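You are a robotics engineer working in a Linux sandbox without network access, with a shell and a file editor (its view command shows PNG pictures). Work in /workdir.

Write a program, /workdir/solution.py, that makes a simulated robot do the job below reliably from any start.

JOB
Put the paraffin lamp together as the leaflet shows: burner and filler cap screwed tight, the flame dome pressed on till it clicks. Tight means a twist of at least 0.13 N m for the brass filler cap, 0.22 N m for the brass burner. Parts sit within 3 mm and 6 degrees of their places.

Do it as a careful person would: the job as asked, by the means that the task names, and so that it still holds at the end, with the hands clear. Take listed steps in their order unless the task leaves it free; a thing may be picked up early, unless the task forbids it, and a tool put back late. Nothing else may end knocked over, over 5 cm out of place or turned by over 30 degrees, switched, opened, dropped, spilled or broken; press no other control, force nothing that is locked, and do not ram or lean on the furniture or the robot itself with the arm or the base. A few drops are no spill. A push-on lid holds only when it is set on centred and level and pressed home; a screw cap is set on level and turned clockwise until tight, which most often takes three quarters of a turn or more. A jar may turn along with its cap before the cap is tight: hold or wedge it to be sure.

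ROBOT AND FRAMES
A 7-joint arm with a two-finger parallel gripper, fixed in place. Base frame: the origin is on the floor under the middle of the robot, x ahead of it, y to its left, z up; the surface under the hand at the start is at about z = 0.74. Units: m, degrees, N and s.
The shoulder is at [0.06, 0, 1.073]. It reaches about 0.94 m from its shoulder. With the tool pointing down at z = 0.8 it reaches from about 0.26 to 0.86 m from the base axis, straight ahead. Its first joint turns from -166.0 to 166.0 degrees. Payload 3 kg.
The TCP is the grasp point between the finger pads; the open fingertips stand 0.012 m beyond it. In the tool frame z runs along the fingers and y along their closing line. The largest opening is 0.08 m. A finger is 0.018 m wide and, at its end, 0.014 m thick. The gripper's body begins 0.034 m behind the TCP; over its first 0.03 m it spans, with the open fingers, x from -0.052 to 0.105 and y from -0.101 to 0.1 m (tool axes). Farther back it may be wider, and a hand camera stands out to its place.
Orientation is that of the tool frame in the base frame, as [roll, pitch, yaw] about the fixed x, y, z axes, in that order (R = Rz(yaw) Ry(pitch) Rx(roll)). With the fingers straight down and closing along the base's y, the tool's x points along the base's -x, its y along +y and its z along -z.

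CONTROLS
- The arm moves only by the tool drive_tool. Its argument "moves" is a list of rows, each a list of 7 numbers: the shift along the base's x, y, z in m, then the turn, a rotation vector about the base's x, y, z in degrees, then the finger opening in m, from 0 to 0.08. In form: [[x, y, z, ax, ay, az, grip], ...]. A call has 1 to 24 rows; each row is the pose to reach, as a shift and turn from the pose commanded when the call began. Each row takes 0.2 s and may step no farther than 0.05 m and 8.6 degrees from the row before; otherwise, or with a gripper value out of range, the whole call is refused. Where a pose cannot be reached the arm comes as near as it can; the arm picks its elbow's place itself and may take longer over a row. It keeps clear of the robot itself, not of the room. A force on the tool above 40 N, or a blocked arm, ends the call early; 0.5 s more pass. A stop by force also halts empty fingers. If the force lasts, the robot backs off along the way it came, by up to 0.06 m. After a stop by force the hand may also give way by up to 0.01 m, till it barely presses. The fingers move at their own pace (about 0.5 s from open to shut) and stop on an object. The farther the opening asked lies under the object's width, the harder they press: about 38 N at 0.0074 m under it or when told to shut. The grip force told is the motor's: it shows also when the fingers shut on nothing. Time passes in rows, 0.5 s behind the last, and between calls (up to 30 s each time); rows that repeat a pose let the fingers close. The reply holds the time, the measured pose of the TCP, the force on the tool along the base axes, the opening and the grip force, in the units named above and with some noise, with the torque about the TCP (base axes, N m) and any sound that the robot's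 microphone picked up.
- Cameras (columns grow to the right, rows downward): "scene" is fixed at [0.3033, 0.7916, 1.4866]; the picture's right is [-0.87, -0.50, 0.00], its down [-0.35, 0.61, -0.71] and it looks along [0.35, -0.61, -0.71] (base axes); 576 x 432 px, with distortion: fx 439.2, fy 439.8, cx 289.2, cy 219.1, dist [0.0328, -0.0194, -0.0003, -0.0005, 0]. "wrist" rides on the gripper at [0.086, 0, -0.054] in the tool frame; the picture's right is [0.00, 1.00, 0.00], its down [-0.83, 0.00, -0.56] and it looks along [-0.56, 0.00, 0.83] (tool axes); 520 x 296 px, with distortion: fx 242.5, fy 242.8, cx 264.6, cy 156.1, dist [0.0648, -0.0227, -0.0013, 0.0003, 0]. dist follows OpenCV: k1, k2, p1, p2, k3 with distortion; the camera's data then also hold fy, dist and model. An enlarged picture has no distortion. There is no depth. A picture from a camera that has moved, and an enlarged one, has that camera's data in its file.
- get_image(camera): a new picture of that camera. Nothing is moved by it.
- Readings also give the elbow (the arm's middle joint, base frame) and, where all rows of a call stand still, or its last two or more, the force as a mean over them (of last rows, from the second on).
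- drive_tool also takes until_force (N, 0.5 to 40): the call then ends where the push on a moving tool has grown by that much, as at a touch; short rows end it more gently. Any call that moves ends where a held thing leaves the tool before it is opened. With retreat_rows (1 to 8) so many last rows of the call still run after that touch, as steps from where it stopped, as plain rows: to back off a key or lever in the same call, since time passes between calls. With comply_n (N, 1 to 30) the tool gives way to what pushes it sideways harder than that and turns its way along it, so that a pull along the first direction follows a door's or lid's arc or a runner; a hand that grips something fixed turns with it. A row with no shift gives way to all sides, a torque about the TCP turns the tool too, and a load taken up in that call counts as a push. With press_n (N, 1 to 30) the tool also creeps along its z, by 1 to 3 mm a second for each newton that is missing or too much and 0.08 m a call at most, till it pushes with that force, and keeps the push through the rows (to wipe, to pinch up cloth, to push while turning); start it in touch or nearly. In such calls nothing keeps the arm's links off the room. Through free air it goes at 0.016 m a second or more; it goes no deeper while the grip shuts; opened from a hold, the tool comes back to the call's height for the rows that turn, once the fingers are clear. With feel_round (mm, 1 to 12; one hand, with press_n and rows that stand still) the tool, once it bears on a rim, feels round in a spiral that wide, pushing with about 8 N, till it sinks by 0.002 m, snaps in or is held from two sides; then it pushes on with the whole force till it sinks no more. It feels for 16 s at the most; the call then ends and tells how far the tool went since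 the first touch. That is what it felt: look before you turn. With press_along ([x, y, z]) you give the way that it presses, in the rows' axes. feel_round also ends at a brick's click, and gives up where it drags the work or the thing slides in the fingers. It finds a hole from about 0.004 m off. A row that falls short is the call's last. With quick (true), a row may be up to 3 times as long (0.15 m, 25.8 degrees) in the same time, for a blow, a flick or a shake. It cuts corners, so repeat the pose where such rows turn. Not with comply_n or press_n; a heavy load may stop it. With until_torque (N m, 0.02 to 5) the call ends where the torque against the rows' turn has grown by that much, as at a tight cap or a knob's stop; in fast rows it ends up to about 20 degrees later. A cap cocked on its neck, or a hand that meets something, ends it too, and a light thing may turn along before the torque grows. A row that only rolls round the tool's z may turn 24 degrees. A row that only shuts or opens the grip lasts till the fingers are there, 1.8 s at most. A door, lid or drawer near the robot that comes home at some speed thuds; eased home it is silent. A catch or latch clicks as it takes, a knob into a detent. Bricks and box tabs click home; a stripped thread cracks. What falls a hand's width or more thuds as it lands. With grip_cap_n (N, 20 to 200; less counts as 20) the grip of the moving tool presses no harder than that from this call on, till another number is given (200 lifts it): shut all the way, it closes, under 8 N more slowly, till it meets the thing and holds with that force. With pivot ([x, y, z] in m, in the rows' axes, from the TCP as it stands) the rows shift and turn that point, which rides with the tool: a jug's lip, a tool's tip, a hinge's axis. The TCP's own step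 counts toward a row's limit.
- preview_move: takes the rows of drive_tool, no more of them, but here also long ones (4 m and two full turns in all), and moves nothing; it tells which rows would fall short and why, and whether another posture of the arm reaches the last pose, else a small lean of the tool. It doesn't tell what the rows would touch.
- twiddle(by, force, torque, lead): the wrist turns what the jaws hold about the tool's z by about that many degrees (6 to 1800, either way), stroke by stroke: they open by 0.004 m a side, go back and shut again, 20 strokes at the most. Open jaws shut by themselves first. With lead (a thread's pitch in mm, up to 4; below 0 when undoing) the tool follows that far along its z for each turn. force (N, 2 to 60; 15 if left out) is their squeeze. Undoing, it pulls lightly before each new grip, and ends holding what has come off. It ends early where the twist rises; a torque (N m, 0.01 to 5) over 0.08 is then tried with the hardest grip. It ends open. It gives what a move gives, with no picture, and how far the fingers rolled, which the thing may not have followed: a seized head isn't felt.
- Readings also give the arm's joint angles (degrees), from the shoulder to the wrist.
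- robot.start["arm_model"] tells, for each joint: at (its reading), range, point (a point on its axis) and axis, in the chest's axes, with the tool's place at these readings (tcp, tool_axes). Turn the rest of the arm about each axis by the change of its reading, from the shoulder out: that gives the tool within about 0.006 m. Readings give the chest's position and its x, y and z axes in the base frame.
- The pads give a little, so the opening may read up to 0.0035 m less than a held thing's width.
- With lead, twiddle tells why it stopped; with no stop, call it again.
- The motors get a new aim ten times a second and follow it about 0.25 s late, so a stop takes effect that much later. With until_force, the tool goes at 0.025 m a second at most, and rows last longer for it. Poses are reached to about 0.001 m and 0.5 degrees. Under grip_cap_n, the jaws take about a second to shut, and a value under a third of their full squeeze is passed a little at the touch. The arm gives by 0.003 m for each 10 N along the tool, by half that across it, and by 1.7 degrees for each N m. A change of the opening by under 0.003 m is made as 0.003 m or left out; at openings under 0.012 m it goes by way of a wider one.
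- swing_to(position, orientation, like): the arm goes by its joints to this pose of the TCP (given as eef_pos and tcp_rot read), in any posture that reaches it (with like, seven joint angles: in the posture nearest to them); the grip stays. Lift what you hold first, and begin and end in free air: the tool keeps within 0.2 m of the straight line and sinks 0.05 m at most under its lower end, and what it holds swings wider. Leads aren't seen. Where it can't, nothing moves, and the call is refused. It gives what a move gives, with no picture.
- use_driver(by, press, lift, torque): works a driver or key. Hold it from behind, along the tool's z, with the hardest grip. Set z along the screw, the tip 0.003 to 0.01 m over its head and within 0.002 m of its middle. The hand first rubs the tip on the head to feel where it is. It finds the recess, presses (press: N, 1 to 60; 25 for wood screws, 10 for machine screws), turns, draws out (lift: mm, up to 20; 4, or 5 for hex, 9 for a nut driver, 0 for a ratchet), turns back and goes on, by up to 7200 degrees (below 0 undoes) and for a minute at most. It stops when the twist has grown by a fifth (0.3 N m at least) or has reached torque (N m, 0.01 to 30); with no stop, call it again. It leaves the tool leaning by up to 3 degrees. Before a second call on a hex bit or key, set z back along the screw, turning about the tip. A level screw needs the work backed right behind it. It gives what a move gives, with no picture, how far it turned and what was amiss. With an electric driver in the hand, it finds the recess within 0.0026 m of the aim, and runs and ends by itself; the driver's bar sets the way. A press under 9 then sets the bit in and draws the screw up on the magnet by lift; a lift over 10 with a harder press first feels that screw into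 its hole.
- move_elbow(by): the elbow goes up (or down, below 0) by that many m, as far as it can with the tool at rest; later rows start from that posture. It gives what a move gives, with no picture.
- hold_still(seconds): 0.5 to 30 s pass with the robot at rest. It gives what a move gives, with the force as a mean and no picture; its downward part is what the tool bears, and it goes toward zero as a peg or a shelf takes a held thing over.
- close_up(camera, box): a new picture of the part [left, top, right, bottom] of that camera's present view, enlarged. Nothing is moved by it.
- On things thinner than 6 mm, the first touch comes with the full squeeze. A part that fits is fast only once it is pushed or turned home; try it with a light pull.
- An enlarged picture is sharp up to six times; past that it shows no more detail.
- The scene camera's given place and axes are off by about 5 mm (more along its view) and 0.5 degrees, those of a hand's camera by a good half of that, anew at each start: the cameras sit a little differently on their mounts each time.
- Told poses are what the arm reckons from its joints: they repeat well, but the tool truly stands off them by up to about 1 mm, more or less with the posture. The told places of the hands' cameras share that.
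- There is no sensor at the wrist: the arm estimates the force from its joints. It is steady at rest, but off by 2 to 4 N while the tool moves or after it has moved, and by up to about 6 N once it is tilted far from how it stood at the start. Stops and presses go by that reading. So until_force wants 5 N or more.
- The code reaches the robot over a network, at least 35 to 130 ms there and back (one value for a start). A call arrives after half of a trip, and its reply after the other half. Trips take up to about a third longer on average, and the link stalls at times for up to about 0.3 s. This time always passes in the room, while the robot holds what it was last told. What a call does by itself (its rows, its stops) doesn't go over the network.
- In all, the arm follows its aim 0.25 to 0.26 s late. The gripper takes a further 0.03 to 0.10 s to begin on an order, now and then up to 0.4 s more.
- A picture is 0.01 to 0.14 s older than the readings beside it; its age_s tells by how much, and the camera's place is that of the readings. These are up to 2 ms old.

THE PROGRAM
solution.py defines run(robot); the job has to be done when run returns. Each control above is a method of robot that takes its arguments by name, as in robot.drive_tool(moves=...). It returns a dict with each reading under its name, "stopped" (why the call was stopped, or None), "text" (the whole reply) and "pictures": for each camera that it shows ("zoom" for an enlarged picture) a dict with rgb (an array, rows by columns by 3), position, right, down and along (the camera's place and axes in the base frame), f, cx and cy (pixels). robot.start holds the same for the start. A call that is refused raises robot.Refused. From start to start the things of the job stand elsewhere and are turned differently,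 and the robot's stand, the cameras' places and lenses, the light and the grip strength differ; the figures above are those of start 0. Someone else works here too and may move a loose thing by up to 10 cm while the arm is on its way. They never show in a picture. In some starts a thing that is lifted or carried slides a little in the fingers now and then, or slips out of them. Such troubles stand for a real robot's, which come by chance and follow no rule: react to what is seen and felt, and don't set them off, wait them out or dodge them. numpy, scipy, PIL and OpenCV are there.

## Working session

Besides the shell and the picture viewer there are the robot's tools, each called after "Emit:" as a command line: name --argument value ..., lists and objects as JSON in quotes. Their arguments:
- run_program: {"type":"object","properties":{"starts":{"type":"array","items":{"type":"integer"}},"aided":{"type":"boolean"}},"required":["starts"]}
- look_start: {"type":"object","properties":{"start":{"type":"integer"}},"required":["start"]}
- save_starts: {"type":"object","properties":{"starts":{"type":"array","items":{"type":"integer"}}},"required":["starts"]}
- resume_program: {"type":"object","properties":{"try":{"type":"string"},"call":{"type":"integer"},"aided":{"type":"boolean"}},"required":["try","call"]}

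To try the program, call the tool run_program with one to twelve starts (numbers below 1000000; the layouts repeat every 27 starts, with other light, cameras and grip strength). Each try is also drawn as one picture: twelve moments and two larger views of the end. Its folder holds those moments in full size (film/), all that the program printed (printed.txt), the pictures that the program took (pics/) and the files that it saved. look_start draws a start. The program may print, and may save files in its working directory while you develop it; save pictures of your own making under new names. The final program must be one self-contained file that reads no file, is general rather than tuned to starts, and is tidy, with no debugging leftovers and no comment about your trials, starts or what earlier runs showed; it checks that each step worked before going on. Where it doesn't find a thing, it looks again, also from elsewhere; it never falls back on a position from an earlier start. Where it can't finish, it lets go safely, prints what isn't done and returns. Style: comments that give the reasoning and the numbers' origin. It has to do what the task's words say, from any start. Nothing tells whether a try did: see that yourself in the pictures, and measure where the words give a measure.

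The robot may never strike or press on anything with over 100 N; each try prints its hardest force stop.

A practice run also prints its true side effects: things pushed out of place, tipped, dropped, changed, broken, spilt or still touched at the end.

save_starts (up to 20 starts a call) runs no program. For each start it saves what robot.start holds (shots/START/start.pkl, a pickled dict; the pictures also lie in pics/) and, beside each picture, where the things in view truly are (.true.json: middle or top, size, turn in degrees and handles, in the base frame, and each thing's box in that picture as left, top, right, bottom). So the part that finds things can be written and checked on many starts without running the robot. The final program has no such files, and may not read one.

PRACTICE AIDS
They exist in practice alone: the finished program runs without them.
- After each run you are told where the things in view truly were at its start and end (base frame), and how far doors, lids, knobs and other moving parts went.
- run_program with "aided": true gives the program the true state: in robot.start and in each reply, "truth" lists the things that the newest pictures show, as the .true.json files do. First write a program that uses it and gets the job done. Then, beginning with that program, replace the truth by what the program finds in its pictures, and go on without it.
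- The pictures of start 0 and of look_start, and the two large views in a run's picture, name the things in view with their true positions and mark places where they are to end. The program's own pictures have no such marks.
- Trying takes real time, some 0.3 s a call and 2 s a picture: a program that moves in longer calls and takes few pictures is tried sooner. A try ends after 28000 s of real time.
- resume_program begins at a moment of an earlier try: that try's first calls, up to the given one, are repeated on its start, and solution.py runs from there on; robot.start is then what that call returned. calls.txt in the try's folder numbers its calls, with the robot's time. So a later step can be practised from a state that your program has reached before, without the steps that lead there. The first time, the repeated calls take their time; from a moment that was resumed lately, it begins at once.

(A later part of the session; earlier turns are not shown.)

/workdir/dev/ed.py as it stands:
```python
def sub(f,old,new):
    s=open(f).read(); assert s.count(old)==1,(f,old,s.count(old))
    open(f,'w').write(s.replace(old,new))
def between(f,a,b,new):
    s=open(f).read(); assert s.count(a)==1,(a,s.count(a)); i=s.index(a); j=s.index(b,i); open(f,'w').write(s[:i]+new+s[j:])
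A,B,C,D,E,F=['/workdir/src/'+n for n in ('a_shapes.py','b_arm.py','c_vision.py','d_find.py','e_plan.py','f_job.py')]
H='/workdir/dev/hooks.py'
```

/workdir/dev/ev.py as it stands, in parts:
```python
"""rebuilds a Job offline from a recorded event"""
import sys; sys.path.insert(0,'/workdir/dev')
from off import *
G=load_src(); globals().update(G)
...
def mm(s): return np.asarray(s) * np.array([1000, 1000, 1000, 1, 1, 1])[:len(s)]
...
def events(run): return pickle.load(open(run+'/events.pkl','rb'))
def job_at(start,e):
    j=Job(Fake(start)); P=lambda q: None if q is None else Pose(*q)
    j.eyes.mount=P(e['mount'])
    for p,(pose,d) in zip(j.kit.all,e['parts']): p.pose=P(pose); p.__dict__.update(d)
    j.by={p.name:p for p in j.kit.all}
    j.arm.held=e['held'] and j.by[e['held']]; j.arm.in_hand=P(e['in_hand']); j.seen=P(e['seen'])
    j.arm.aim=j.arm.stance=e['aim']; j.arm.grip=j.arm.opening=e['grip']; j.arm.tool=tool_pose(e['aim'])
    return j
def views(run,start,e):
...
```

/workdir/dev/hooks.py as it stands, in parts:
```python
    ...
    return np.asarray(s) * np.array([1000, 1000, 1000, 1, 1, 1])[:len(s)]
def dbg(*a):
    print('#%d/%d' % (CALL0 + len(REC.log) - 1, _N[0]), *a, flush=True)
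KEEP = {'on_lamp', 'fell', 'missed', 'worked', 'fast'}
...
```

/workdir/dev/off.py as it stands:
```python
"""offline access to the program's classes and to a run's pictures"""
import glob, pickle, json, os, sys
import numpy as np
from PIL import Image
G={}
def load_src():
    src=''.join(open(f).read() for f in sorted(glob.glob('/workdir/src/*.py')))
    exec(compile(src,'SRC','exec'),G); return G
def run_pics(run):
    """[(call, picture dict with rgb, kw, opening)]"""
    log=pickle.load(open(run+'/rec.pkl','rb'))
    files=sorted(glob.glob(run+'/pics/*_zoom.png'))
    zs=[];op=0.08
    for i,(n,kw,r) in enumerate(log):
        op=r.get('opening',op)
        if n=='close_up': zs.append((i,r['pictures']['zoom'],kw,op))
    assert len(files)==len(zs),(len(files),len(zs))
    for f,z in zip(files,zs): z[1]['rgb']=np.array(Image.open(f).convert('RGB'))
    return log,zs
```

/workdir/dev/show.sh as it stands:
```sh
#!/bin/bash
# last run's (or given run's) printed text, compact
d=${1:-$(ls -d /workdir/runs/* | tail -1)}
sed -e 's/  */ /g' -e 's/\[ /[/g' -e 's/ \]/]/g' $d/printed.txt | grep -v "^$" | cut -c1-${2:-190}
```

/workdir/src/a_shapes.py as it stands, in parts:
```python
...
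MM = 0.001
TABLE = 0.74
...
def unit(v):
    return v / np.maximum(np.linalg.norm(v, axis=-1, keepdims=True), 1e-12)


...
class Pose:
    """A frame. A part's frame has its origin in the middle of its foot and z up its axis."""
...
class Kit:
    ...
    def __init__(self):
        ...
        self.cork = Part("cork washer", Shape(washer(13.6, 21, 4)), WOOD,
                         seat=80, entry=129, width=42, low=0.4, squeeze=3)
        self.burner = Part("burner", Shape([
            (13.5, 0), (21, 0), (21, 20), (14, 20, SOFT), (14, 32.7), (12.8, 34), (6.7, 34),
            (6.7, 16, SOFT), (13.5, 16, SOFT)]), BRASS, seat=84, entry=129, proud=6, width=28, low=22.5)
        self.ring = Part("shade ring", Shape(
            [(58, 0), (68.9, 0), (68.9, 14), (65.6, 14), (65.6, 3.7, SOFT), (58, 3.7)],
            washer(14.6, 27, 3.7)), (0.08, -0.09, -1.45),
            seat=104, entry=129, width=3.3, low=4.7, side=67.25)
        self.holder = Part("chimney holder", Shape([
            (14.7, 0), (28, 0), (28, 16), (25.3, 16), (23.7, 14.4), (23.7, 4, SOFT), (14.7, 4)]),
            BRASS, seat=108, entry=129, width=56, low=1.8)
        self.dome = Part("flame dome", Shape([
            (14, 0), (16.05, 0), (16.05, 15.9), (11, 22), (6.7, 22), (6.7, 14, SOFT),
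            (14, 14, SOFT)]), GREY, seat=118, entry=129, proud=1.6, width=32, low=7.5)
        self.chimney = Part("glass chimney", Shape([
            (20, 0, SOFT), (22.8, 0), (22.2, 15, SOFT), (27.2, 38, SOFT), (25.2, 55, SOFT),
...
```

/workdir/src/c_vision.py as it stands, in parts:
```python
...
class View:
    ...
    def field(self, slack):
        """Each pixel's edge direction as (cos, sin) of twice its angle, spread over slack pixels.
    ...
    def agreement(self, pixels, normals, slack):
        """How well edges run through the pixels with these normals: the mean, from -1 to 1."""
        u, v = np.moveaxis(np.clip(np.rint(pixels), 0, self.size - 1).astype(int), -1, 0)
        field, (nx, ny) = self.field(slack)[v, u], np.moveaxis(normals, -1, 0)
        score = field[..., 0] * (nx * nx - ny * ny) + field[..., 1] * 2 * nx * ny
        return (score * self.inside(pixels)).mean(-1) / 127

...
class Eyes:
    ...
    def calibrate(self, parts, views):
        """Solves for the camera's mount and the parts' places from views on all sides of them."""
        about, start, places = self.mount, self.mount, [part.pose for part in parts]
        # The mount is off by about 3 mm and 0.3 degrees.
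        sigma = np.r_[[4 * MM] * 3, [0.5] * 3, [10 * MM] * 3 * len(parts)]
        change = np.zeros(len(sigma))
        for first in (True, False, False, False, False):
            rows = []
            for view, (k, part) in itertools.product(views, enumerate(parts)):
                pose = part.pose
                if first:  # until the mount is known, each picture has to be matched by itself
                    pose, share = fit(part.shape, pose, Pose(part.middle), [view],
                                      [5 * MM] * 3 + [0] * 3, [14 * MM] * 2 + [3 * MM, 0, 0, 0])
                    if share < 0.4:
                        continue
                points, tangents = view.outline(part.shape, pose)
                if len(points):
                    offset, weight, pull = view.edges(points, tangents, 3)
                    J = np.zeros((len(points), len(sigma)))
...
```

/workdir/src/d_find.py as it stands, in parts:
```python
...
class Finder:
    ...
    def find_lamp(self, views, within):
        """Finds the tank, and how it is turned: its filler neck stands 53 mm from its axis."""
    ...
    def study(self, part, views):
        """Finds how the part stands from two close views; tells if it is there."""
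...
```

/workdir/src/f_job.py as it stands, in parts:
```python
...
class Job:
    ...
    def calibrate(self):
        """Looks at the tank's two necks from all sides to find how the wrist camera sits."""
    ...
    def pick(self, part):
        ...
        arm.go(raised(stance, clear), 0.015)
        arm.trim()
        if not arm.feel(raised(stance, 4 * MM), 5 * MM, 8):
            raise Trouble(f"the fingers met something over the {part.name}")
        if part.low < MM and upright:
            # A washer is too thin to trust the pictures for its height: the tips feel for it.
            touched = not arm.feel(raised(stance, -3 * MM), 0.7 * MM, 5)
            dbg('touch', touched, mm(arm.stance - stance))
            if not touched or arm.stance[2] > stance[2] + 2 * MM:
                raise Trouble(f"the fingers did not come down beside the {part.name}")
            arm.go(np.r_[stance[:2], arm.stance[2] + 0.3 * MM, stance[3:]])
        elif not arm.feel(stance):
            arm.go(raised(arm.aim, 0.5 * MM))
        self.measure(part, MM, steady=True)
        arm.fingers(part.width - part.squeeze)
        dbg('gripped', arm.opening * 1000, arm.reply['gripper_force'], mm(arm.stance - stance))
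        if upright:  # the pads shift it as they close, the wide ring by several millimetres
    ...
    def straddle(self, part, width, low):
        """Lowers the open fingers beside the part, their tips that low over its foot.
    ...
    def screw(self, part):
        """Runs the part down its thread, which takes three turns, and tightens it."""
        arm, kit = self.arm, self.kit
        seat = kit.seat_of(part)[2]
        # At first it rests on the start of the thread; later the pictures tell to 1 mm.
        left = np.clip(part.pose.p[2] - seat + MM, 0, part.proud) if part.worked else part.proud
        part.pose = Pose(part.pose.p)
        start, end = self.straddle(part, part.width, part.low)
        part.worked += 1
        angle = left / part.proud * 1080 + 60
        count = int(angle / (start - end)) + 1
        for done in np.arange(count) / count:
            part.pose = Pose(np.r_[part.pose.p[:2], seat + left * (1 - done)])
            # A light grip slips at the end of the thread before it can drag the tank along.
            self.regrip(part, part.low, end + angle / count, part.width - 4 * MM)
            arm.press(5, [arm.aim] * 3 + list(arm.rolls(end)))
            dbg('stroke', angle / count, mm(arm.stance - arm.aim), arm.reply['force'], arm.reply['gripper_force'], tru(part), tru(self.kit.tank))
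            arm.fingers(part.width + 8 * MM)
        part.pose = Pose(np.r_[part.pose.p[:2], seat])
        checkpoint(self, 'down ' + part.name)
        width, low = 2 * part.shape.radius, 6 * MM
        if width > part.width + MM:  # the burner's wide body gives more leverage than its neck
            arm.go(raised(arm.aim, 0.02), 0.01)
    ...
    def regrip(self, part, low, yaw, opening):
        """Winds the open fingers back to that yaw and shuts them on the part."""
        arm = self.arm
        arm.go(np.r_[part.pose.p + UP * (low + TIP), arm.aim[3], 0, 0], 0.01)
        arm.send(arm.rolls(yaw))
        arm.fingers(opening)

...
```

```bash
cd /workdir; dev/show.sh runs/031_start8 190 | grep -v " find " | awk '/calibr/{print} /== burner/{f=1} /== shade ring/{f=0} f' | cut -c1-170 | head -50; for r in runs/031_start*; do echo $r; grep -h "study" $r/printed.txt | awk '{for(i=3;i<=NF;i++) if($i ~ /^[01]\.[0-9][0-9]$/){printf "%s:%s ", $(i-1), $i; break}}' | cut -c1-400; echo; done
```

```text
#164/0 calibrated 0.84 [2.1 -2.4 -9.8] [-1.3 -2.6 1.1] [641.8 223.5 741.1] [645.2 224.8 818.8] [644.6 277.7 818.9] T[646,225] y91 t0 z740
== burner call 364 t=413.6
#369/91 study burner 0.65 [670.7 113. 739.1] moved [0.6 1. -0.9] tilt 0.2 T[671,113] y-99 t0 z740
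#369/91 grasp burner [671.1 112.5 775.3 -49.5 -0. 13.]
#373/92 measure burner [670.8 113.1 739.] moved [0.1 0.2 -0.] share 0.93 T[671,113] y-99 t0 z740
#378/93 measure burner [670.8 113.3 738.7] moved [-0.1 0.3 -0.] share 0.93 T[671,113] y-99 t0 z740
#379/93 gripped 27.400000000000002 19.3 [-0. 0.2 0.6 0.1 0.1 0.]
#381/94 measure burner [670.7 113.2 738.7] moved [-0.2 -0.1 -0.] share 0.96 T[671,113] y-99 t0 z740
#381/94 in hand [-7.2 -0.1 36.3] seen [-0.2 -0. 0.1] [0.1 -0.1 0.]
#384/95 held burner [0. 0. -0.1] [-0. -0. -0.] share 0.96 was 0.95 o 27.4 [670.4 113.6] 768.1 T[671,113] y-99 t0 z769
#387/96 held burner [-0. 0. 0.1] [-0. 0.1 -0.] share 0.95 was 0.95 o 27.4 [644.2 226.3] 893.0 T[645,227] y11 t0 z894
#388/97 measure burner neck [645.8 226.7 818.8] moved [1.6 1. 0.] share 0.43 
Looking again: the burner neck is not where it was.
#389/98 held burner [0. 0. 0.1] [-0. 0.1 -0.] share 0.93 was 0.93 o 27.4 [644.2 226.3] 893.0 T[645,227] y11 t0 z894
#390/98 set down burner [387.6 379.2 777. 59.2 0.1 12.9]
#429/98 filler [642.9 277.7 818.9] [97.5 25.1]
#480/102 study burner 0.64 [387.5 378.4 738.9] moved [-0.5 0.3 -1.1] tilt 0.1 T[388,379] y9 t0 z740
#480/102 grasp burner [387.5 378.4 773.4 119.1 0. 0.]
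#483/103 measure burner [387.4 378.4 739.] moved [-0.1 0.1 -0.] share 0.87 T[388,379] y9 t0 z740
#488/104 measure burner [387.4 378.4 738.8] moved [0.1 -0.3 -0.] share 0.76 T[388,379] y9 t0 z740
#489/104 gripped 27.2 18.9 [-0. -0.2 -0.1 -0. -0.2 0.1]
#491/105 measure burner [386.2 378.9 738.8] moved [-1.1 0.5 -0.] share 0.91 T[387,379] y10 t0 z740
#491/105 in hand [0. -0. 35.] seen [0. -0.1 0.] [0.3 0.1 -0.]
#494/106 held burner [0. -0. -0.] [0. -0. -0.] share 0.97 was 0.95 o 27.2 [388. 377.9] 768.3 T[387,379] y10 t0 z770
#497/107 held burner [0.1 0.1 -0.] [-0.1 0.1 0.] share 0.94 was 0.95 o 27.2 [645.8 225.] 892.7 T[646,226] y-38 t0 z894
#498/108 measure burner neck [645. 225.2 818.8] moved [-0.7 0.5 0.] share 0.89 
#501/109 held burner [0. 0. -0.] [-0.1 0. 0.] share 0.94 was 0.95 o 27.2 [645.1 224.9] 871.8 T[645,226] y-38 t0 z873
#504/110 held burner [0. -0. -0.] [0.1 -0. -0.] share 0.95 was 0.94 o 27.2 [645.1 225.1] 839.0 T[645,226] y-38 t0 z840
#504/110 over [0.1 -0.2 0.1 0.1 -0. -0.2] T[645,226] y-38 t0 z840 
#505/110 down [0.5 -0.4 5.7 0.1 0. -0.2] [0.5, -1.0, -0.2] T[645,226] y-37 t0 z830
#514/114 study burner 0.65 [644.9 225.1 829.1] moved [-0. -0.1 0.2] tilt 0.2 T[645,226] y-37 t0 z830
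#514/114 sweep 221.05552190200189 -88.9444780979981
#519/115 measure burner [644.8 225.4 828.9] moved [0. 0.3 -0.] share 0.87 T[645,226] y-37 t0 z830
#525/115 stroke 285.0 [0.8 -0.6 1.5 -0.1 0.1 0.1] [0.3, -0.8, 4.0] 19.4 T[645,226] y39 t0 z828 T[645,226] y91 t0 z740
#530/115 stroke 285.0 [0.6 -1.3 1.5 0. 0.1 -0.] [-1.7, -3.6, 5.2] 19.3 T[645,226] y153 t0 z827 T[645,226] y91 t0 z740
#535/115 stroke 285.0 [1. -1. 1.5 0.6 0.1 0.] [0.7, 1.7, 5.1] 19.5 T[645,226] y92 t0 z827 T[645,226] y91 t0 z740
#540/115 stroke 285.0 [0.4 -1.1 1.5 0.4 0.1 -0.1] [1.6, -0.7, 4.3] 19.4 T[645,226] y39 t0 z826 T[645,226] y91 t0 z740
== down burner call 541 t=588.7
#542/115 sweep 151.07868310375562 31.078683103755637
#546/116 measure burner [643.2 225.9 822.8] moved [-1.6 0.5 0.] share 0.53 T[645,226] y39 t0 z826
#552/116 pressed [2.9, -1.4, 2.8] 0.0 24.9
#553/116 felt None -29.97885763690236 [1.2, -0.3, 3.9] -0.02 T[644,278] y69 t0 z824 T[645,225] y9 t0 z826 T[645,225] y91 t0 z740
#554/116 slipped [1.3 -0.9 2.3 -33.1 -0.1 -0.3] [0.9, -2.1, 3.4] 0.02
#554/116 tightened False T[645,225] y6 t0 z826 T[645,225] y91 t0 z740
#555/116 opened T[645,225] y6 t0 z826 T[645,225] y91 t0 z740
#559/116 pressed [-0.1, -0.7, 5.2] -0.09 24.0
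#560/116 felt None -29.97885763690236 [3.5, -0.9, 2.5] -0.11 T[643,278] y69 t0 z824 T[644,225] y-24 t0 z826 T[644,225] y91 t0 z740
#561/116 slipped [1.1 -0.9 2.1 -33. -0.1 -0.3] [2.8, -2.1, 3.0] -0.16
#561/116 tightened False T[644,225] y-27 t0 z826 T[644,225] y91 t0 z740
#562/116 opened T[644,225] y-27 t0 z826 T[644,225] y91 t0 z740
runs/031_start10
washer:0.66 washer:0.63 cap:0.68 cap:0.62 cap:0.62 tube:0.65 tube:0.60 washer:0.57 washer:0.62 burner:0.61 burner:0.63 burner:0.59 ring:0.53 ring:0.49 ring:0.24 ring:0.24 ring:0.50 ring:0.46 ring:0.05 ring:0.42 ring:0.30 ring:0.09 ring:0.01 ring:0.52 

runs/031_start13
washer:0.61 washer:0.60 washer:0.59 washer:0.60 cap:0.00 cap:0.59 cap:0.60 cap:0.63 tube:0.58 tube:0.56 washer:0.54 washer:0.58 burner:0.60 burner:0.57 burner:0.58 burner:0.58 ring:0.47 ring:0.22 ring:0.22 ring:0.47 ring:0.05 ring:0.04 ring:0.57 ring:0.45 ring:0.10 ring:0.06 ring:0.56 ring:0.47 

runs/031_start14
washer:0.65 washer:0.64 cap:0.61 cap:0.63 cap:0.61 tube:0.62 tube:0.62 washer:0.56 washer:0.62 burner:0.63 burner:0.60 burner:0.63 ring:0.52 ring:0.51 holder:0.51 holder:0.58 dome:0.60 dome:0.60 dome:0.62 chimney:0.40 chimney:0.40 chimney:0.22 chimney:0.37 chimney:0.26 chimney:0.38 chimney:0.49 chimney:0.49 chimney:0.36 chimney:0.35 chimney:0.34 chimney:0.39 

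runs/031_start8
washer:0.66 washer:0.62 cap:0.55 cap:0.63 cap:0.60 tube:0.64 tube:0.63 washer:0.57 washer:0.64 burner:0.65 burner:0.64 burner:0.65 burner:0.63 burner:0.61 ring:0.56 ring:0.56 holder:0.62 holder:0.61 dome:0.65 dome:0.64 dome:0.64 chimney:0.60 chimney:0.60 shade:0.63 shade:0.63 
```

```bash
cd /workdir; for r in runs/027_start* runs/025* runs/030_start1[034]; do echo $r; grep -h "study" $r/printed.txt | awk '{for(i=3;i<=NF;i++) if($i ~ /^[01]\.[0-9][0-9]$/){printf "%s:%s ", $(i-1), $i; break}}' | cut -c1-400; echo; done; grep -n "tone\|127" src/c_vision.py
```

```text
runs/027_start12
washer:0.90 washer:0.96 washer:0.92 cap:0.80 cap:0.81 cap:0.79 tube:0.83 tube:0.82 washer:0.82 washer:0.94 burner:0.90 burner:0.87 burner:0.86 ring:0.79 ring:0.78 holder:0.86 holder:0.87 dome:0.82 dome:0.89 dome:0.89 chimney:0.73 chimney:0.70 shade:0.89 shade:0.81 

runs/027_start5
washer:0.91 washer:0.90 cap:0.86 cap:0.82 cap:0.82 tube:0.81 tube:0.82 washer:0.77 washer:0.92 burner:0.85 burner:0.83 burner:0.83 ring:0.76 ring:0.76 holder:0.83 holder:0.85 dome:0.81 dome:0.84 dome:0.85 chimney:0.59 chimney:0.71 shade:0.90 shade:0.79 

runs/027_start6
washer:0.82 washer:0.88 cap:0.86 cap:0.88 cap:0.84 tube:0.76 tube:0.85 washer:0.86 washer:0.94 burner:0.91 burner:0.90 burner:0.89 ring:0.83 ring:0.81 holder:0.88 holder:0.89 dome:0.90 dome:0.90 dome:0.90 chimney:0.75 chimney:0.74 shade:0.93 shade:0.84 

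runs/027_start7
washer:0.95 washer:0.82 washer:0.82 washer:0.87 washer:0.92 cap:0.81 cap:0.82 cap:0.81 tube:0.80 tube:0.79 washer:0.81 washer:0.94 burner:0.87 burner:0.87 burner:0.84 ring:0.77 ring:0.77 holder:0.85 holder:0.90 dome:0.86 dome:0.86 dome:0.88 chimney:0.64 chimney:0.71 shade:0.90 shade:0.81 

runs/025_start1
washer:0.72 washer:0.90 cap:0.82 cap:0.82 cap:0.80 cap:0.82 tube:0.81 tube:0.78 washer:0.74 washer:0.93 burner:0.80 burner:0.89 burner:0.83 burner:0.84 ring:0.77 ring:0.76 holder:0.82 holder:0.89 dome:0.81 dome:0.88 dome:0.88 chimney:0.68 chimney:0.65 shade:0.91 shade:0.80 

runs/030_start10
cap:0.86 cap:0.87 tube:0.77 burner:0.83 

runs/030_start13
cap:0.79 tube:0.72 burner:0.81 holder:0.77 dome:0.74 

runs/030_start14
cap:0.86 tube:0.00 

19:        self.smooth = self.tone(0.8)
22:    def tone(self, blur):
86:            tone = self.tone(0.7 + 0.15 * slack)
87:            gx, gy = cv2.Sobel(tone, -1, 1, 0), cv2.Sobel(tone, -1, 0, 1)
92:            self.fields[level] = np.rint(127 * field).astype(np.int8)  # bytes, to save memory
100:        return (score * self.inside(pixels)).mean(-1) / 127
```

```bash
cd /workdir; cat > /tmp/p.py <<'EOF'
import sys; sys.path.insert(0,'/workdir/dev')
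from ed import *
sub(C,'score = field[..., 0] * (nx * nx - ny * ny) + field[..., 1] * 2 * nx * ny','score = (nx * nx - ny * ny) * field[..., 0] + 2 * nx * ny * field[..., 1]')
EOF
python /tmp/p.py
cat > /tmp/t.py <<'EOF'
import sys,time; sys.path.insert(0,'/workdir/dev')
from ev import *
run='runs/031_start8'; start,E=events(run); get=None
for e in [e for e in E if e['kind']=='study'][:8]:
    get=get or views(run,start,e); j=job_at(start,e); t=time.time()
    j.finder.study(j.by[e['args'][0]],[get(k,e['mount']) for k in e['args'][1][1]]); print('   %.1f s'%(time.time()-t))
EOF
python /tmp/t.py
for r in runs/02[3579]_* runs/031*; do echo -n "${r#runs/} "; grep -h " touch \|calibrated" $r/printed.txt | sed 's/  */ /g;s/\[ /[/g' | awk '/calib/{printf "cal z %s | ", $12} /touch/{printf "%s %s; ", $3,$6}'; echo; done
for r in runs/027_* runs/031*; do echo $r; dev/show.sh $r 200 | awk '/== burner/{f=1} /== shade/{f=0} f' | grep "stroke" | cut -c1-140; done
```

```text
study red washer 0.97 [ 632.8 -130.8  738.6] moved [ 0.9  0.4 -1.4] tilt 0.2 
   0.6 s
study red washer 0.95 [644.4 278.  819. ] moved [-0.2  0.1  0.1] tilt 0.3 
   0.3 s
study filler cap 0.84 [392.1 -79.  740.4] moved [-0.   0.8 -1.4] tilt 0.8 
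   0.3 s
study filler cap 0.87 [644.2 278.1 827.3] moved [-0.5  0.4 -0.1] tilt 0.3 
   0.4 s
study filler cap 0.87 [644.2 278.1 822.8] moved [-0.1  0.1 -0.1] tilt 0.4 
   0.3 s
study wick tube 0.82 [571.8 114.1 738.7] moved [-0.  -0.  -1.3] tilt 0.1 
   0.6 s
study wick tube 0.85 [645.4 225.8 792.4] moved [ 0.5  0.5 -0.4] tilt 0.3 
   0.6 s
study cork washer 0.84 [607.7  15.9 752.5] moved [ 0.   0.8 -0.7] tilt 0.5 
   0.7 s
023_start1 cal z 738.8] | True 1.; True 1.1; True 0.9; True 0.7; True 1.3; True 1.2; True 1.; True 1.; True 1.; True 1.1; True 1.1; True 1.1; 
023_start2 cal z 739.8] | True 0.2; True 0.5; 
023_start3 cal z 171. | True 0.3; True -0.; 
023_start4 cal z 83.3 | True 1.1; True 1.; 
025_start1 cal z 739.2] | True 0.4; True 0.4; 
027_start12 cal z 738.4] | True 1.; True 0.6; 
027_start5 cal z 739.6] | True 0.3; True 0.4; 
027_start6 cal z 739.2] | True 1.3; True 0.6; 
027_start7 cal z 739.7] | True 0.4; True 0.7; True 1.; 
029_start11 cal z 739.3] | True 0.6; True 0.5; 
029_start8 cal z 739.9] | True 1.2; True 1.3; 
029_start9 cal z 739.3] | True 0.6; True 0.4; 
031_start10 cal z 738.5] | True 1.; True -0.5; 
031_start13 cal z 738.5] | True 2.3; True 2.; True 1.8; 
031_start14 cal z 739.5] | True 0.2; True -0.6; 
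031_start8 cal z 741.1] | True 1.6; True 1.4; 
runs/027_start12
#344/100 stroke 285.0 [0.2 0.2 1.5 -0.3 -0.2 0.1] [0.1, -0.7, 4.1] 18.7 T[549,249] y-68 t0 z828 T[549,249] y-55 t0 z740
#349/100 stroke 285.0 [-0. 0.3 1.5 -0.5 0.1 0.] [-0.3, 0.8, 4.5] 19.6 T[549,249] y6 t0 z827 T[549,249] y-55 t0 z740
#354/100 stroke 285.0 [0.1 -0.1 1.5 -0.5 -0.1 -0.] [-1.0, -0.2, 3.8] 19.3 T[549,249] y81 t0 z825 T[549,249] y-55 t0 z740
#359/100 stroke 285.0 [0.1 0.5 1.5 0.2 0. 0.] [-1.2, -1.7, 5.1] 19.4 T[549,249] y-150 t0 z824 T[549,249] y-55 t0 z740
runs/027_start5
#326/84 stroke 285.0 [0.6 0.2 1.5 0.2 -0. -0.1] [2.4, 2.0, 1.6] 18.6 T[388,-301] y-16 t0 z828 T[388,-301] y-141 t0 z740
#331/84 stroke 285.0 [0.7 0.1 1.5 -0.2 -0.1 -0.2] [-0.4, 1.4, 3.6] 18.7 T[388,-301] y58 t0 z827 T[388,-301] y-141 t0 z740
#336/84 stroke 285.0 [0.4 -0. 1.5 -0.2 0. -0.2] [0.0, 0.0, 3.5] 18.7 T[388,-301] y133 t0 z825 T[388,-301] y-141 t0 z740
#341/84 stroke 285.0 [-0.2 -0.2 1.5 -0.1 0. 0.] [1.1, -1.5, 2.5] 18.6 T[388,-301] y-94 t0 z824 T[388,-301] y-141 t0 z740
runs/027_start6
#327/84 stroke 285.0 [-0.7 0.9 1.5 0.1 0. 0.3] [-1.7, 2.1, 4.0] 17.3 T[705,58] y31 t0 z828 T[705,58] y-89 t0 z740
#332/84 stroke 285.0 [-0.5 1.6 1.5 -0.1 0.1 0.3] [-1.5, 4.0, 3.9] 19.2 T[705,58] y106 t0 z827 T[705,58] y-89 t0 z740
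#337/84 stroke 285.0 [-0.6 1.4 1.5 -0.2 0.1 0.3] [-2.4, 4.1, 2.9] 19.0 T[705,58] y-179 t0 z825 T[705,58] y-89 t0 z740
#342/84 stroke 285.0 [-0.5 -0. 1.5 0. 0. 0.1] [-2.8, 1.3, 6.4] 18.7 T[705,58] y-50 t0 z824 T[705,58] y-89 t0 z740
runs/027_start7
#408/111 stroke 285.0 [-0.2 -0.2 1.5 -0.2 0.2 0.] [-5.2, -1.1, 3.5] 17.1 T[720,123] y66 t0 z828 T[720,123] y-100 t0 z740
#413/111 stroke 285.0 [-0. 0.6 1.5 -0.3 -0.2 -0.1] [-1.1, -0.8, 2.6] 17.8 T[720,123] y141 t0 z827 T[720,123] y-100 t0 z740
#418/111 stroke 285.0 [-0.1 0.3 1.5 0.1 0. 0.] [-4.0, 0.2, 4.4] 18.0 T[720,123] y-144 t0 z825 T[720,123] y-100 t0 z740
#423/111 stroke 285.0 [-0. 0.3 1.5 -0.1 0.1 0.1] [-0.8, 0.5, 2.5] 17.7 T[720,123] y-9 t0 z824 T[720,123] y-100 t0 z740
runs/031_start10
#370/104 stroke 285.0 [0.5 -0.4 1.5 -0. 0.2 -0.2] [-0.4, -3.0, 3.9] 16.9 T[636,78] y-12 t0 z828 T[636,78] y-84 t0 z740
#375/104 stroke 285.0 [0.4 -0.4 1.5 -0. -0.1 0.] [0.2, -2.4, 3.8] 16.4 T[636,78] y63 t0 z827 T[636,78] y-84 t0 z740
#380/104 stroke 285.0 [0.3 -0.6 1.5 0.2 0.2 -0.1] [-1.0, -1.0, 5.1] 16.8 T[636,78] y138 t0 z825 T[636,78] y-84 t0 z740
#385/104 stroke 285.0 [0.3 -0.4 1.5 -0.1 -0.1 -0.] [1.1, -0.2, 5.1] 15.9 T[636,78] y-98 t0 z824 T[636,78] y-85 t0 z740
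runs/031_start13
#699/197 stroke 285.0 [0.5 -0.1 1.5 0. 0.2 -0.1] [1.7, -1.0, 5.6] 18.8 T[600,239] y46 t0 z828 T[600,239] y167 t0 z740
#704/197 stroke 285.0 [0.7 -0.2 1.5 0.5 0.2 0.] [4.1, -0.5, 3.2] 18.3 T[599,239] y-4 t0 z828 T[599,239] y167 t0 z740
#709/197 stroke 285.0 [0.6 0.2 1.5 0.1 0.1 -0.] [-0.1, -0.8, 4.5] 18.5 T[600,239] y-36 t0 z828 T[600,239] y167 t0 z740
#714/197 stroke 285.0 [0.7 0.9 1.5 -0.1 0.2 -0.1] [0.6, 0.6, 3.2] 17.8 T[600,239] y-59 t0 z828 T[600,239] y167 t0 z740
#762/213 stroke 277.1908240900344 [0.4 -0.6 1.5 0.1 0.2 0.1] [2.0, -1.3, 2.2] 17.9 T[598,239] y-71 t0 z826 T[598,239] y167 t0 z740
#767/213 stroke 277.1908240900344 [0.5 -0.5 1.5 0.1 0.2 0.3] [1.3, 0.7, 5.3] 19.0 T[598,239] y29 t0 z824 T[598,239] y167 t0 z740
#772/213 stroke 277.1908240900344 [0. 0.1 1.5 -0.2 0.1 0.1] [-1.4, -0.8, 5.5] 17.6 T[598,238] y-46 t0 z824 T[598,238] y165 t0 z740
runs/031_start14
#411/105 stroke 285.0 [-0.3 0.6 1.5 -0.2 -0.2 -0.] [-1.8, 1.9, 3.6] 18.2 T[460,83] y-158 t0 z828 T[460,83] y-171 t0 z740
#416/105 stroke 285.0 [0. 0.6 1.5 0.1 0. 0.1] [-3.1, 1.4, 4.3] 17.9 T[460,83] y-83 t0 z827 T[460,83] y-171 t0 z740
#421/105 stroke 285.0 [-0.2 0.5 1.5 0.1 -0.2 -0.1] [-1.8, 2.4, 4.1] 18.6 T[460,83] y-8 t0 z825 T[460,83] y-171 t0 z740
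#426/105 stroke 285.0 [0. 0.1 1.5 -0.2 0. 0.] [-3.6, -1.0, 4.2] 15.8 T[460,83] y123 t0 z824 T[460,83] y-172 t0 z740
runs/031_start8
#525/115 stroke 285.0 [0.8 -0.6 1.5 -0.1 0.1 0.1] [0.3, -0.8, 4.0] 19.4 T[645,226] y39 t0 z828 T[645,226] y91 t0 z740
#530/115 stroke 285.0 [0.6 -1.3 1.5 0. 0.1 -0.] [-1.7, -3.6, 5.2] 19.3 T[645,226] y153 t0 z827 T[645,226] y91 t0 z740
#535/115 stroke 285.0 [1. -1. 1.5 0.6 0.1 0.] [0.7, 1.7, 5.1] 19.5 T[645,226] y92 t0 z827 T[645,226] y91 t0 z740
#540/115 stroke 285.0 [0.4 -1.1 1.5 0.4 0.1 -0.1] [1.6, -0.7, 4.3] 19.4 T[645,226] y39 t0 z826 T[645,226] y91 t0 z740
#587/121 stroke 298.3702208742144 [0.2 0.2 1.5 0. 0.2 0.] [-2.6, -1.2, 4.1] 19.8 T[643,225] y2 t0 z824 T[643,225] y91 t0 z740
#592/121 stroke 298.3702208742144 [-0. -0.2 1.5 -0.1 -0. 0.] [-1.7, -0.5, 5.3] 19.8 T[643,225] y-62 t0 z824 T[643,225] y89 t0 z740
```

```bash
cd /workdir; cat > /tmp/t.py <<'EOF'
import pickle,sys
log=pickle.load(open(sys.argv[1]+'/rec.pkl','rb'))
for i in range(int(sys.argv[2]),int(sys.argv[3])):
    n,kw,r=log[i]
    if n=='close_up': continue
    T={t['name']:t for t in r.get('truth',[])}; b=T.get('brass burner',{})
    print(i,len(kw.get('moves',[])),[k for k in kw if k!='moves'],'t',r['time'],r['eef_pos'],r['tcp_rot'],'F',r['force'],'M',r['moment'][2],'o',r['opening'],r['gripper_force'],b.get('yaw'),b.get('centre'),r['stopped'])
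EOF
python /tmp/t.py runs/031_start13 690 716 | cut -c1-220; python /tmp/t.py runs/031_start13 756 768 | cut -c1-220; dev/show.sh runs/031_start13 190 | grep -v " find " | awk '/== burner/{f=1} /stroke/{if(f)exit} f' | tail -6
```

```text
690 17 [] t 706.8 [0.5884, 0.2407, 0.9296] [179.9, 0.0, -67.1] F [0.5, 1.3, -2.0] M -0.17 o 0.0796 0.1 -24.0 [0.6, 0.239, 0.847] None
691 16 [] t 710.5 [0.5983, 0.2385, 0.9047] [-180.0, -0.1, 43.9] F [2.0, -0.7, -0.8] M -0.09 o 0.0796 0.1 -24.0 [0.6, 0.239, 0.847] None
694 5 [] t 712.2 [0.5985, 0.2386, 0.8802] [-180.0, -0.1, 43.8] F [1.7, -1.5, 1.1] M -0.03 o 0.036 0.1 -24.0 [0.6, 0.239, 0.847] None
695 8 ['until_force'] t 714.4 [0.5987, 0.2391, 0.8629] [-180.0, -0.1, 43.8] F [0.4, -0.1, 1.0] M 0.04 o 0.036 0.1 -24.0 [0.6, 0.239, 0.847] None
696 3 [] t 715.5 [0.5986, 0.2391, 0.8629] [-179.9, -0.1, 43.8] F [0.2, 0.0, 0.8] M 0.05 o 0.036 0.0 -24.0 [0.6, 0.239, 0.847] None
697 2 [] t 716.5 [0.599, 0.2393, 0.863] [-179.8, -0.1, 18.5] F [0.8, -0.8, -0.4] M -0.06 o 0.036 0.1 -32.0 [0.6, 0.239, 0.847] None
698 2 [] t 717.4 [0.5994, 0.2386, 0.863] [-179.9, -0.1, 18.9] F [1.2, -1.2, -0.9] M -0.08 o 0.0274 18.9 -32.0 [0.6, 0.239, 0.847] None
699 18 ['press_n', 'press_along'] t 722.0 [0.5995, 0.2386, 0.8614] [179.8, 0.1, 93.9] F [1.7, -1.0, 5.6] M -0.12 o 0.027 18.8 46.0 [0.6, 0.239, 0.845] None
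700 2 [] t 723.6 [0.5995, 0.2386, 0.8614] [179.9, 0.1, 93.9] F [1.2, 0.0, -0.5] M -0.13 o 0.036 0.1 46.0 [0.6, 0.239, 0.845] None
701 3 [] t 724.7 [0.5988, 0.2385, 0.8612] [179.9, 0.1, 93.9] F [2.9, -0.7, 1.7] M -0.13 o 0.036 0.1 46.0 [0.6, 0.239, 0.845] None
702 15 [] t 728.3 [0.5992, 0.2392, 0.8624] [179.8, -0.1, 19.5] F [-0.5, 0.8, 4.2] M -0.13 o 0.036 0.0 -79.0 [0.6, 0.239, 0.847] None
703 2 [] t 729.6 [0.5994, 0.2389, 0.8624] [-180.0, 0.0, 19.2] F [1.9, -0.6, 3.7] M -0.1 o 0.0275 19.0 -79.0 [0.6, 0.239, 0.847] None
704 18 ['press_n', 'press_along'] t 734.2 [0.5997, 0.2385, 0.8609] [179.8, 0.0, 94.4] F [4.1, -0.5, 3.2] M 0.01 o 0.0275 18.3 -4.0 [0.599, 0.239, 0.845] None
705 2 [] t 735.6 [0.5996, 0.2385, 0.8609] [179.9, 0.0, 94.6] F [1.5, 0.1, -1.5] M 0.0 o 0.0355 0.0 -3.0 [0.599, 0.239, 0.845] None
706 3 [] t 736.8 [0.5996, 0.2383, 0.8609] [179.8, 0.0, 94.1] F [2.8, -1.0, 2.4] M -0.02 o 0.0354 0.1 -3.0 [0.599, 0.239, 0.845] None
707 15 [] t 740.3 [0.5993, 0.2389, 0.8622] [179.8, -0.1, 19.0] F [-0.6, 0.2, 5.0] M -0.1 o 0.0355 0.2 -111.0 [0.6, 0.239, 0.846] None
708 2 [] t 741.5 [0.5997, 0.2388, 0.8622] [-180.0, 0.0, 19.2] F [0.3, 0.1, 6.4] M -0.14 o 0.0274 18.5 -110.0 [0.6, 0.239, 0.846] None
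709 18 ['press_n', 'press_along'] t 746.1 [0.5996, 0.2389, 0.8608] [179.9, 0.0, 94.0] F [-0.1, -0.8, 4.5] M -0.15 o 0.0274 18.5 -36.0 [0.6, 0.239, 0.845] None
710 2 [] t 747.6 [0.5996, 0.2388, 0.8609] [179.9, 0.1, 94.0] F [0.1, -0.4, -2.0] M -0.12 o 0.0364 0.1 -35.0 [0.6, 0.239, 0.845] None
711 3 [] t 748.8 [0.5996, 0.2389, 0.8608] [179.8, 0.0, 94.0] F [0.4, -1.5, 3.7] M -0.11 o 0.0364 0.1 -35.0 [0.6, 0.239, 0.845] None
712 15 [] t 752.3 [0.6001, 0.2397, 0.8619] [180.0, 0.0, 19.2] F [1.4, -0.7, 6.3] M -0.14 o 0.0364 0.2 -134.0 [0.6, 0.239, 0.846] None
713 2 [] t 753.7 [0.6002, 0.2389, 0.862] [179.9, -0.1, 18.8] F [0.3, -2.5, 6.8] M -0.12 o 0.0279 18.3 -134.0 [0.6, 0.239, 0.846] None
714 18 ['press_n', 'press_along'] t 758.4 [0.5997, 0.2396, 0.8606] [179.8, 0.1, 93.8] F [0.6, 0.6, 3.2] M -0.1 o 0.0277 17.8 -59.0 [0.6, 0.239, 0.845] None
715 2 [] t 759.5 [0.5989, 0.2392, 0.8607] [179.8, 0.1, 93.8] F [-1.6, -0.8, 3.8] M -0.1 o 0.0359 0.1 -58.0 [0.6, 0.239, 0.845] None
757 5 [] t 830.7 [0.5976, 0.2386, 0.8765] [-180.0, 0.2, 44.0] F [0.7, 0.1, -0.7] M -0.07 o 0.0355 0.0 -157.0 [0.598, 0.239, 0.844] None
758 8 ['until_force'] t 832.9 [0.5977, 0.2385, 0.8601] [-180.0, 0.1, 44.0] F [2.0, 0.4, -0.3] M -0.05 o 0.0355 0.0 -157.0 [0.598, 0.239, 0.844] None
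759 3 [] t 834.0 [0.5976, 0.2384, 0.8611] [-180.0, 0.2, 44.0] F [2.3, 0.3, -1.6] M -0.09 o 0.0355 0.1 -157.0 [0.598, 0.239, 0.844] None
760 2 [] t 835.0 [0.5973, 0.2387, 0.8609] [-179.7, 0.1, 10.9] F [-0.1, -0.5, -0.8] M -0.12 o 0.0355 0.0 -157.0 [0.598, 0.239, 0.844] None
761 2 [] t 836.3 [0.5974, 0.2384, 0.8608] [-179.8, 0.1, 11.0] F [0.0, -0.3, -1.0] M -0.12 o 0.027 18.0 -157.0 [0.598, 0.239, 0.844] None
762 17 ['press_n', 'press_along'] t 840.9 [0.5979, 0.238, 0.8591] [179.8, -0.1, 94.0] F [2.0, -1.3, 2.2] M 0.03 o 0.0269 17.9 -71.0 [0.598, 0.239, 0.843] None
763 2 [] t 842.4 [0.5979, 0.238, 0.8591] [179.8, -0.1, 94.1] F [-0.3, -0.2, -1.9] M 0.0 o 0.0359 0.1 -71.0 [0.598, 0.239, 0.843] None
764 3 [] t 843.6 [0.5976, 0.2382, 0.8587] [179.8, -0.1, 94.1] F [0.2, -0.5, -1.1] M 0.02 o 0.0359 0.0 -71.0 [0.598, 0.239, 0.843] None
765 14 [] t 847.1 [0.598, 0.2385, 0.8591] [-179.8, 0.0, 11.3] F [-0.1, -2.2, -2.1] M -0.08 o 0.0359 0.0 -54.0 [0.598, 0.239, 0.843] None
766 2 [] t 848.4 [0.5981, 0.2382, 0.8591] [-179.9, 0.0, 11.2] F [-0.2, -3.0, -2.0] M -0.07 o 0.0277 18.7 -54.0 [0.598, 0.239, 0.843] None
767 17 ['press_n', 'press_along'] t 852.9 [0.598, 0.2381, 0.8579] [179.8, -0.3, 94.0] F [1.3, 0.7, 5.3] M -0.1 o 0.0277 19.0 29.0 [0.598, 0.239, 0.841] None
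#680/182 held burner [0.2 -0. -0.1] [0. 0.2 0.] share 0.93 was 0.91 o 27.5 [598.9 238.2] 838.4 T[599,240] y-25 t1 z839
#680/182 over [0.1 -0.2 -0.1 -0.1 0.1 0.1] T[599,240] y-25 t1 z839 
#681/182 down [0.4 -1.2 6.6 -0.1 0. 0.1] [-0.7, -2.5, 0.4] T[600,239] y-24 t0 z830
#689/196 study burner 0.57 [598.8 238.7 828.6] moved [-0.1 0.3 0.2] tilt 0.2 T[600,239] y-24 t0 z830
#689/196 sweep 223.88877786909404 -86.11122213090597
#693/197 measure burner [599. 238.7 828.2] moved [0.4 0.3 -0.] share 0.87 T[600,239] y-24 t0 z830
```

```bash
cd /workdir; cat > /tmp/p.py <<'EOF'
import sys; sys.path.insert(0,'/workdir/dev')
from ed import *
sub(A,'width=3.3, low=4.7, side=67.25','width=3.3, low=6.5, side=67.25')
sub(F,'arm.stance[2] > stance[2] + 2 * MM:','arm.stance[2] > stance[2] + 3 * MM:')
sub(F,'''        start, end = self.straddle(part, part.width, part.low)
''','''        low = part.low + 3 * MM  # tips that brush the burner's shoulder would wind it back
        start, end = self.straddle(part, part.width, low)
''')
sub(F,'self.regrip(part, part.low, end + angle / count, part.width - 4 * MM)','self.regrip(part, low, end + angle / count, part.width - 4 * MM)')
sub(H,'''def dbg(*a):
''','''class Abort(Exception): pass
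BUDGET = 900
def dbg(*a):
    if time.process_time() > BUDGET: raise Abort('cpu budget')
''')
EOF
python /tmp/p.py; grep -h calibrated runs/029_start8/printed.txt; cat dev/t_cal.py; python - <<'EOF'
import sys; sys.path.insert(0,'/workdir/dev')
from ev import *
run='runs/031_start8'; start,E=events(run)
for e in E[:60]: 
    if e['kind']=='find': print(e['args'][0],e['args'][2:],len(e['args'][1][1]),e['last'],end='; ')
EOF
```

```text
#73/0 calibrated 0.84 [  2.1  -2.6 -10.2] [-0.8 -2.   2.9] [643.5 224.2 739.9] [645.2 224.8 819. ] [644.7 277.8 819.1] T[646,225] y91 t0 z740
import sys; sys.path.insert(0,'/workdir/dev')
from off import *
globals().update(load_src())
np.set_printoptions(suppress=True,precision=2,linewidth=200)
for run,last in (('runs/010_start0',25),('runs/011_start0',25),('runs/012_start0',28)):
    kit=Kit(); views=[]
    log,zs=run_pics(run); st=log[0][2]
    class R: start=st
    arm=Arm(R); eyes=Eyes(R,arm); tm=eyes.told_mount
    for i,p,kw,op in zs:
        if i<=last:
            tool=Eyes.told(p)*tm.inverse(); views.append(View(p,tool*tm,tool,op))
    kit.tank.pose=Pose([.576,.150,.74]); kit.filler.pose=Pose([.6215,.1227,.82])
    sh=eyes.calibrate([kit.tank,kit.filler],views)
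    print(run,'%.2f'%sh,(eyes.mount.p-tm.p)*1e3,Rotation.from_matrix((tm.inverse()*eyes.mount).R).as_rotvec(degrees=True),kit.tank.pose.p*1e3,kit.filler.pose.p*1e3)
tank [0.2] 3 33; leaflet [0.2] 1 34; shade [0.2, False] 3 34; shade ring [0.2, False] 3 34; glass chimney [0.2, False] 3 34; wick block [0.2, False] 3 34; chimney holder [0.2, False] 3 34; cork washer [0.2, False] 3 34; washer board [0.2, False] 3 34; burner [0.2, False] 3 34; flame dome [0.2, False] 3 34; wick tube [0.2, False] 3 34; filler cap [0.2, False] 3 34; red washer [0.2, False] 3 34; glass chimney [2.0, False] 4 81; filler cap [2.0, False] 4 81; filler cap [2.0, True] 8 127; red washer [0.2] 8 164; filler cap [0.2] 8 164; wick tube [0.2] 8 164; cork washer [0.2] 8 164; burner [0.2] 8 164; shade ring [0.2] 8 164; chimney holder [0.2] 8 164; flame dome [0.2] 8 164; glass chimney [0.2] 8 164; shade [0.2] 8 164; wick block [0.2] 8 164; washer board [0.2] 8 164; 
```

```bash
cd /workdir; cat > dev/t_cal.py <<'EOF'
"""replays the calibration of runs, also with the told mount put off on purpose"""
import sys,time,re; sys.path.insert(0,'/workdir/dev')
from ev import *
G['dbg']=lambda *a:None
rng=np.random.default_rng(0)
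for run in sys.argv[1:]:
    start,E=events(run); txt=open(run+'/printed.txt').read()
    last=int(re.search(r'#(\d+)/\d+ calibrated',txt).group(1))
    log,zs=run_pics(run); e0=[e for e in E if e['kind']=='find' and e['args'][0]=='red washer'][0]
    first=max(e['last'] for e in E if e['kind']=='find' and e['last']<last)
    tags=[z[0] for k,z in enumerate(zs) if first<z[0]<=last and not (k+1<len(zs) and zs[k+1][2]==z[2] and zs[k+1][0]==z[0]+1)]
    get=views(run,start,e0); T=e0['truth']['paraffin lamp tank']['centre']; ref=None
    for trial in range(4):
        j=job_at(start,e0); kit=j.kit
        if trial:   # as if the true mount lay 11 mm from the told one
            off=unit(rng.normal(size=3)*[1,1,2])*0.011
            j.eyes.mount=ref*Pose(off)
            V=[get(k,(j.eyes.mount.p,j.eyes.mount.R)) for k in e0['args'][1][1][:3]]
            for p in kit.all: p.pose=None
            kit.tank.pose=Pose(np.r_[T[:2],TABLE])
            if not j.finder.find_lamp(V,0.2): print('  not found'); continue
        V=[get(k,(j.eyes.mount.p,j.eyes.mount.R)) for k in tags]; t=time.time()
        sh=j.eyes.calibrate([kit.tank,kit.neck,kit.filler],V)
        ref=ref or j.eyes.mount
        print(run[5:],len(V),'%.2f'%sh,mm(j.eyes.mount.p-j.eyes.told_mount.p),'tank',mm(kit.tank.pose.p-[T[0],T[1],TABLE]),'neck',mm(kit.neck.pose.p-[T[0],T[1],.82]),'%.1fs'%(time.time()-t),flush=True)
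EOF
python dev/t_cal.py runs/031_start8 runs/031_start13 runs/027_start5 runs/029_start9
```

```text
031_start8 21 0.85 [ 2.2 -2.4 -9.8] tank [-2.8 -0.8  0.1] neck [-0.7 -0.2 -1.2] 3.8s
031_start8 21 0.83 [ 2.2 -2.4 -9.8] tank [-2.2 -6.5  2.7] neck [-0.7 -0.2 -1.2] 3.7s
031_start8 21 0.84 [ 2.2 -2.4 -9.8] tank [-3.6 -1.2  0.7] neck [-0.8 -0.2 -1.2] 3.8s
031_start8 21 0.94 [ 2.1 -2.4 -9.9] tank [-0.8 -0.3 -1.1] neck [-0.8 -0.2 -1.1] 4.0s
031_start13 21 0.32 [-10.9   3.5  -7.9] tank [ 5.   8.2 17.4] neck [ 6.5  4.5 26.4] 3.8s
031_start13 21 0.33 [-13.   -8.1  -4.2] tank [26.8  4.   0.9] neck [24.3 -0.  14.4] 3.8s
031_start13 21 0.33 [-15.7  -5.1  -9.3] tank [35.  15.2 -6.6] neck [46.5 -7.   6.4] 3.5s
031_start13 21 0.36 [-1.6  1.7 -7. ] tank [10.5 33.9 -3.4] neck [41.  12.5  7.9] 3.7s
027_start5 21 0.96 [ 3.4  1.3 -4.9] tank [-0.9  0.2 -0.4] neck [-0.8  0.2 -0.2] 3.6s
027_start5 21 0.96 [ 3.3  1.3 -4.9] tank [-0.9  0.2 -0.4] neck [-0.8  0.2 -0.2] 4.0s
027_start5 21 0.96 [ 3.4  1.3 -4.9] tank [-0.9  0.2 -0.4] neck [-0.8  0.2 -0.2] 3.7s
027_start5 21 0.96 [ 3.3  1.3 -4.9] tank [-0.9  0.2 -0.4] neck [-0.8  0.2 -0.2] 3.8s
029_start9 21 0.95 [-1.9  2.3 -1.3] tank [ 0.1 -0.4 -0.7] neck [ 0.1 -0.3 -0.6] 3.5s
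029_start9 21 0.95 [-1.9  2.3 -1.3] tank [ 0.1 -0.4 -0.7] neck [ 0.1 -0.3 -0.6] 3.3s
029_start9 21 0.95 [-1.9  2.3 -1.3] tank [ 0.1 -0.4 -0.7] neck [ 0.1 -0.3 -0.6] 3.3s
029_start9 21 0.95 [-1.9  2.3 -1.3] tank [ 0.1 -0.4 -0.7] neck [ 0.1 -0.3 -0.6] 3.4s
```

```bash
cd /workdir; python - <<'EOF'
import sys; sys.path.insert(0,'/workdir/dev')
from ed import *
sub(C,'''        # The mount is off by about 3 mm and 0.3 degrees.
        sigma = np.r_[[4 * MM] * 3,''','''        # The mount is off by about 3 mm, more along its view, and 0.3 degrees.
        sigma = np.r_[[6 * MM] * 3,''')
sub(C,'for first in (True, False, False, False, False):','for rough in (True, True, False, False, False):')
sub(C,'if first:  # until','if rough:  # until')
EOF
python dev/t_cal.py runs/031_start8 runs/027_start5 runs/031_start13; dev/show.sh runs/031_start13 150 | grep -E "find tank|filler \[|calibr" | head -5
```

```text
031_start8 21 0.94 [ 2.1 -2.4 -9.9] tank [-0.8 -0.3 -1.2] neck [-0.8 -0.2 -1.1] 6.4s
031_start8 21 0.94 [ 2.1 -2.4 -9.9] tank [-0.8 -0.3 -1.2] neck [-0.8 -0.2 -1.1] 6.4s
031_start8 21 0.94 [ 2.1 -2.4 -9.9] tank [-0.8 -0.3 -1.2] neck [-0.8 -0.2 -1.1] 6.7s
031_start8 21 0.94 [ 2.1 -2.4 -9.9] tank [-0.8 -0.3 -1.2] neck [-0.8 -0.2 -1.1] 6.9s
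027_start5 21 0.96 [ 3.4  1.3 -4.9] tank [-0.9  0.2 -0.4] neck [-0.8  0.2 -0.2] 6.0s
027_start5 21 0.96 [ 3.4  1.3 -4.9] tank [-0.9  0.2 -0.4] neck [-0.8  0.2 -0.2] 6.3s
027_start5 21 0.96 [ 3.3  1.3 -4.9] tank [-0.9  0.2 -0.4] neck [-0.8  0.2 -0.2] 6.3s
027_start5 21 0.96 [ 3.4  1.3 -4.9] tank [-0.9  0.2 -0.4] neck [-0.8  0.2 -0.2] 6.2s
031_start13 21 0.33 [-21.    4.2  -4. ] tank [-2.4 23.6 14.4] neck [ 8.2  6.4 28.9] 6.5s
031_start13 21 0.33 [-33.8  12.4  -1.8] tank [29.7 38.9  6.6] neck [30.5 30.7 16.9] 4.5s
031_start13 21 0.33 [-26.   16.7   5.2] tank [17.9 32.  -1. ] neck [27.7 23.  12.9] 5.3s
031_start13 21 0.34 [-20.5   9.7  -9.1] tank [11.9 18.6 -3.4] neck [32.  10.4 11. ] 5.2s
#33/0 find tank 0.56 (array([603.3, 241.5, 740.8]), 0) T[600,239] y166 t0 z740
#33/0 filler [551.5 252.5 820.] [99.8 14.6]
#160/0 calibrated 0.92 [2.2 -2. 1.4] [1.6 2.9 0.7] [600. 238.6 738.5] [599.9 238.6 818.5] [548.4 250.8 818.5] T[600,239] y166 t0 z740
#209/5 find tank 0.57 (array([600.4, 239.6, 739.1]), 0) T[600,239] y166 t0 z740
#209/5 filler [548.5 250.7 818.5] [95.3 14.9]
```

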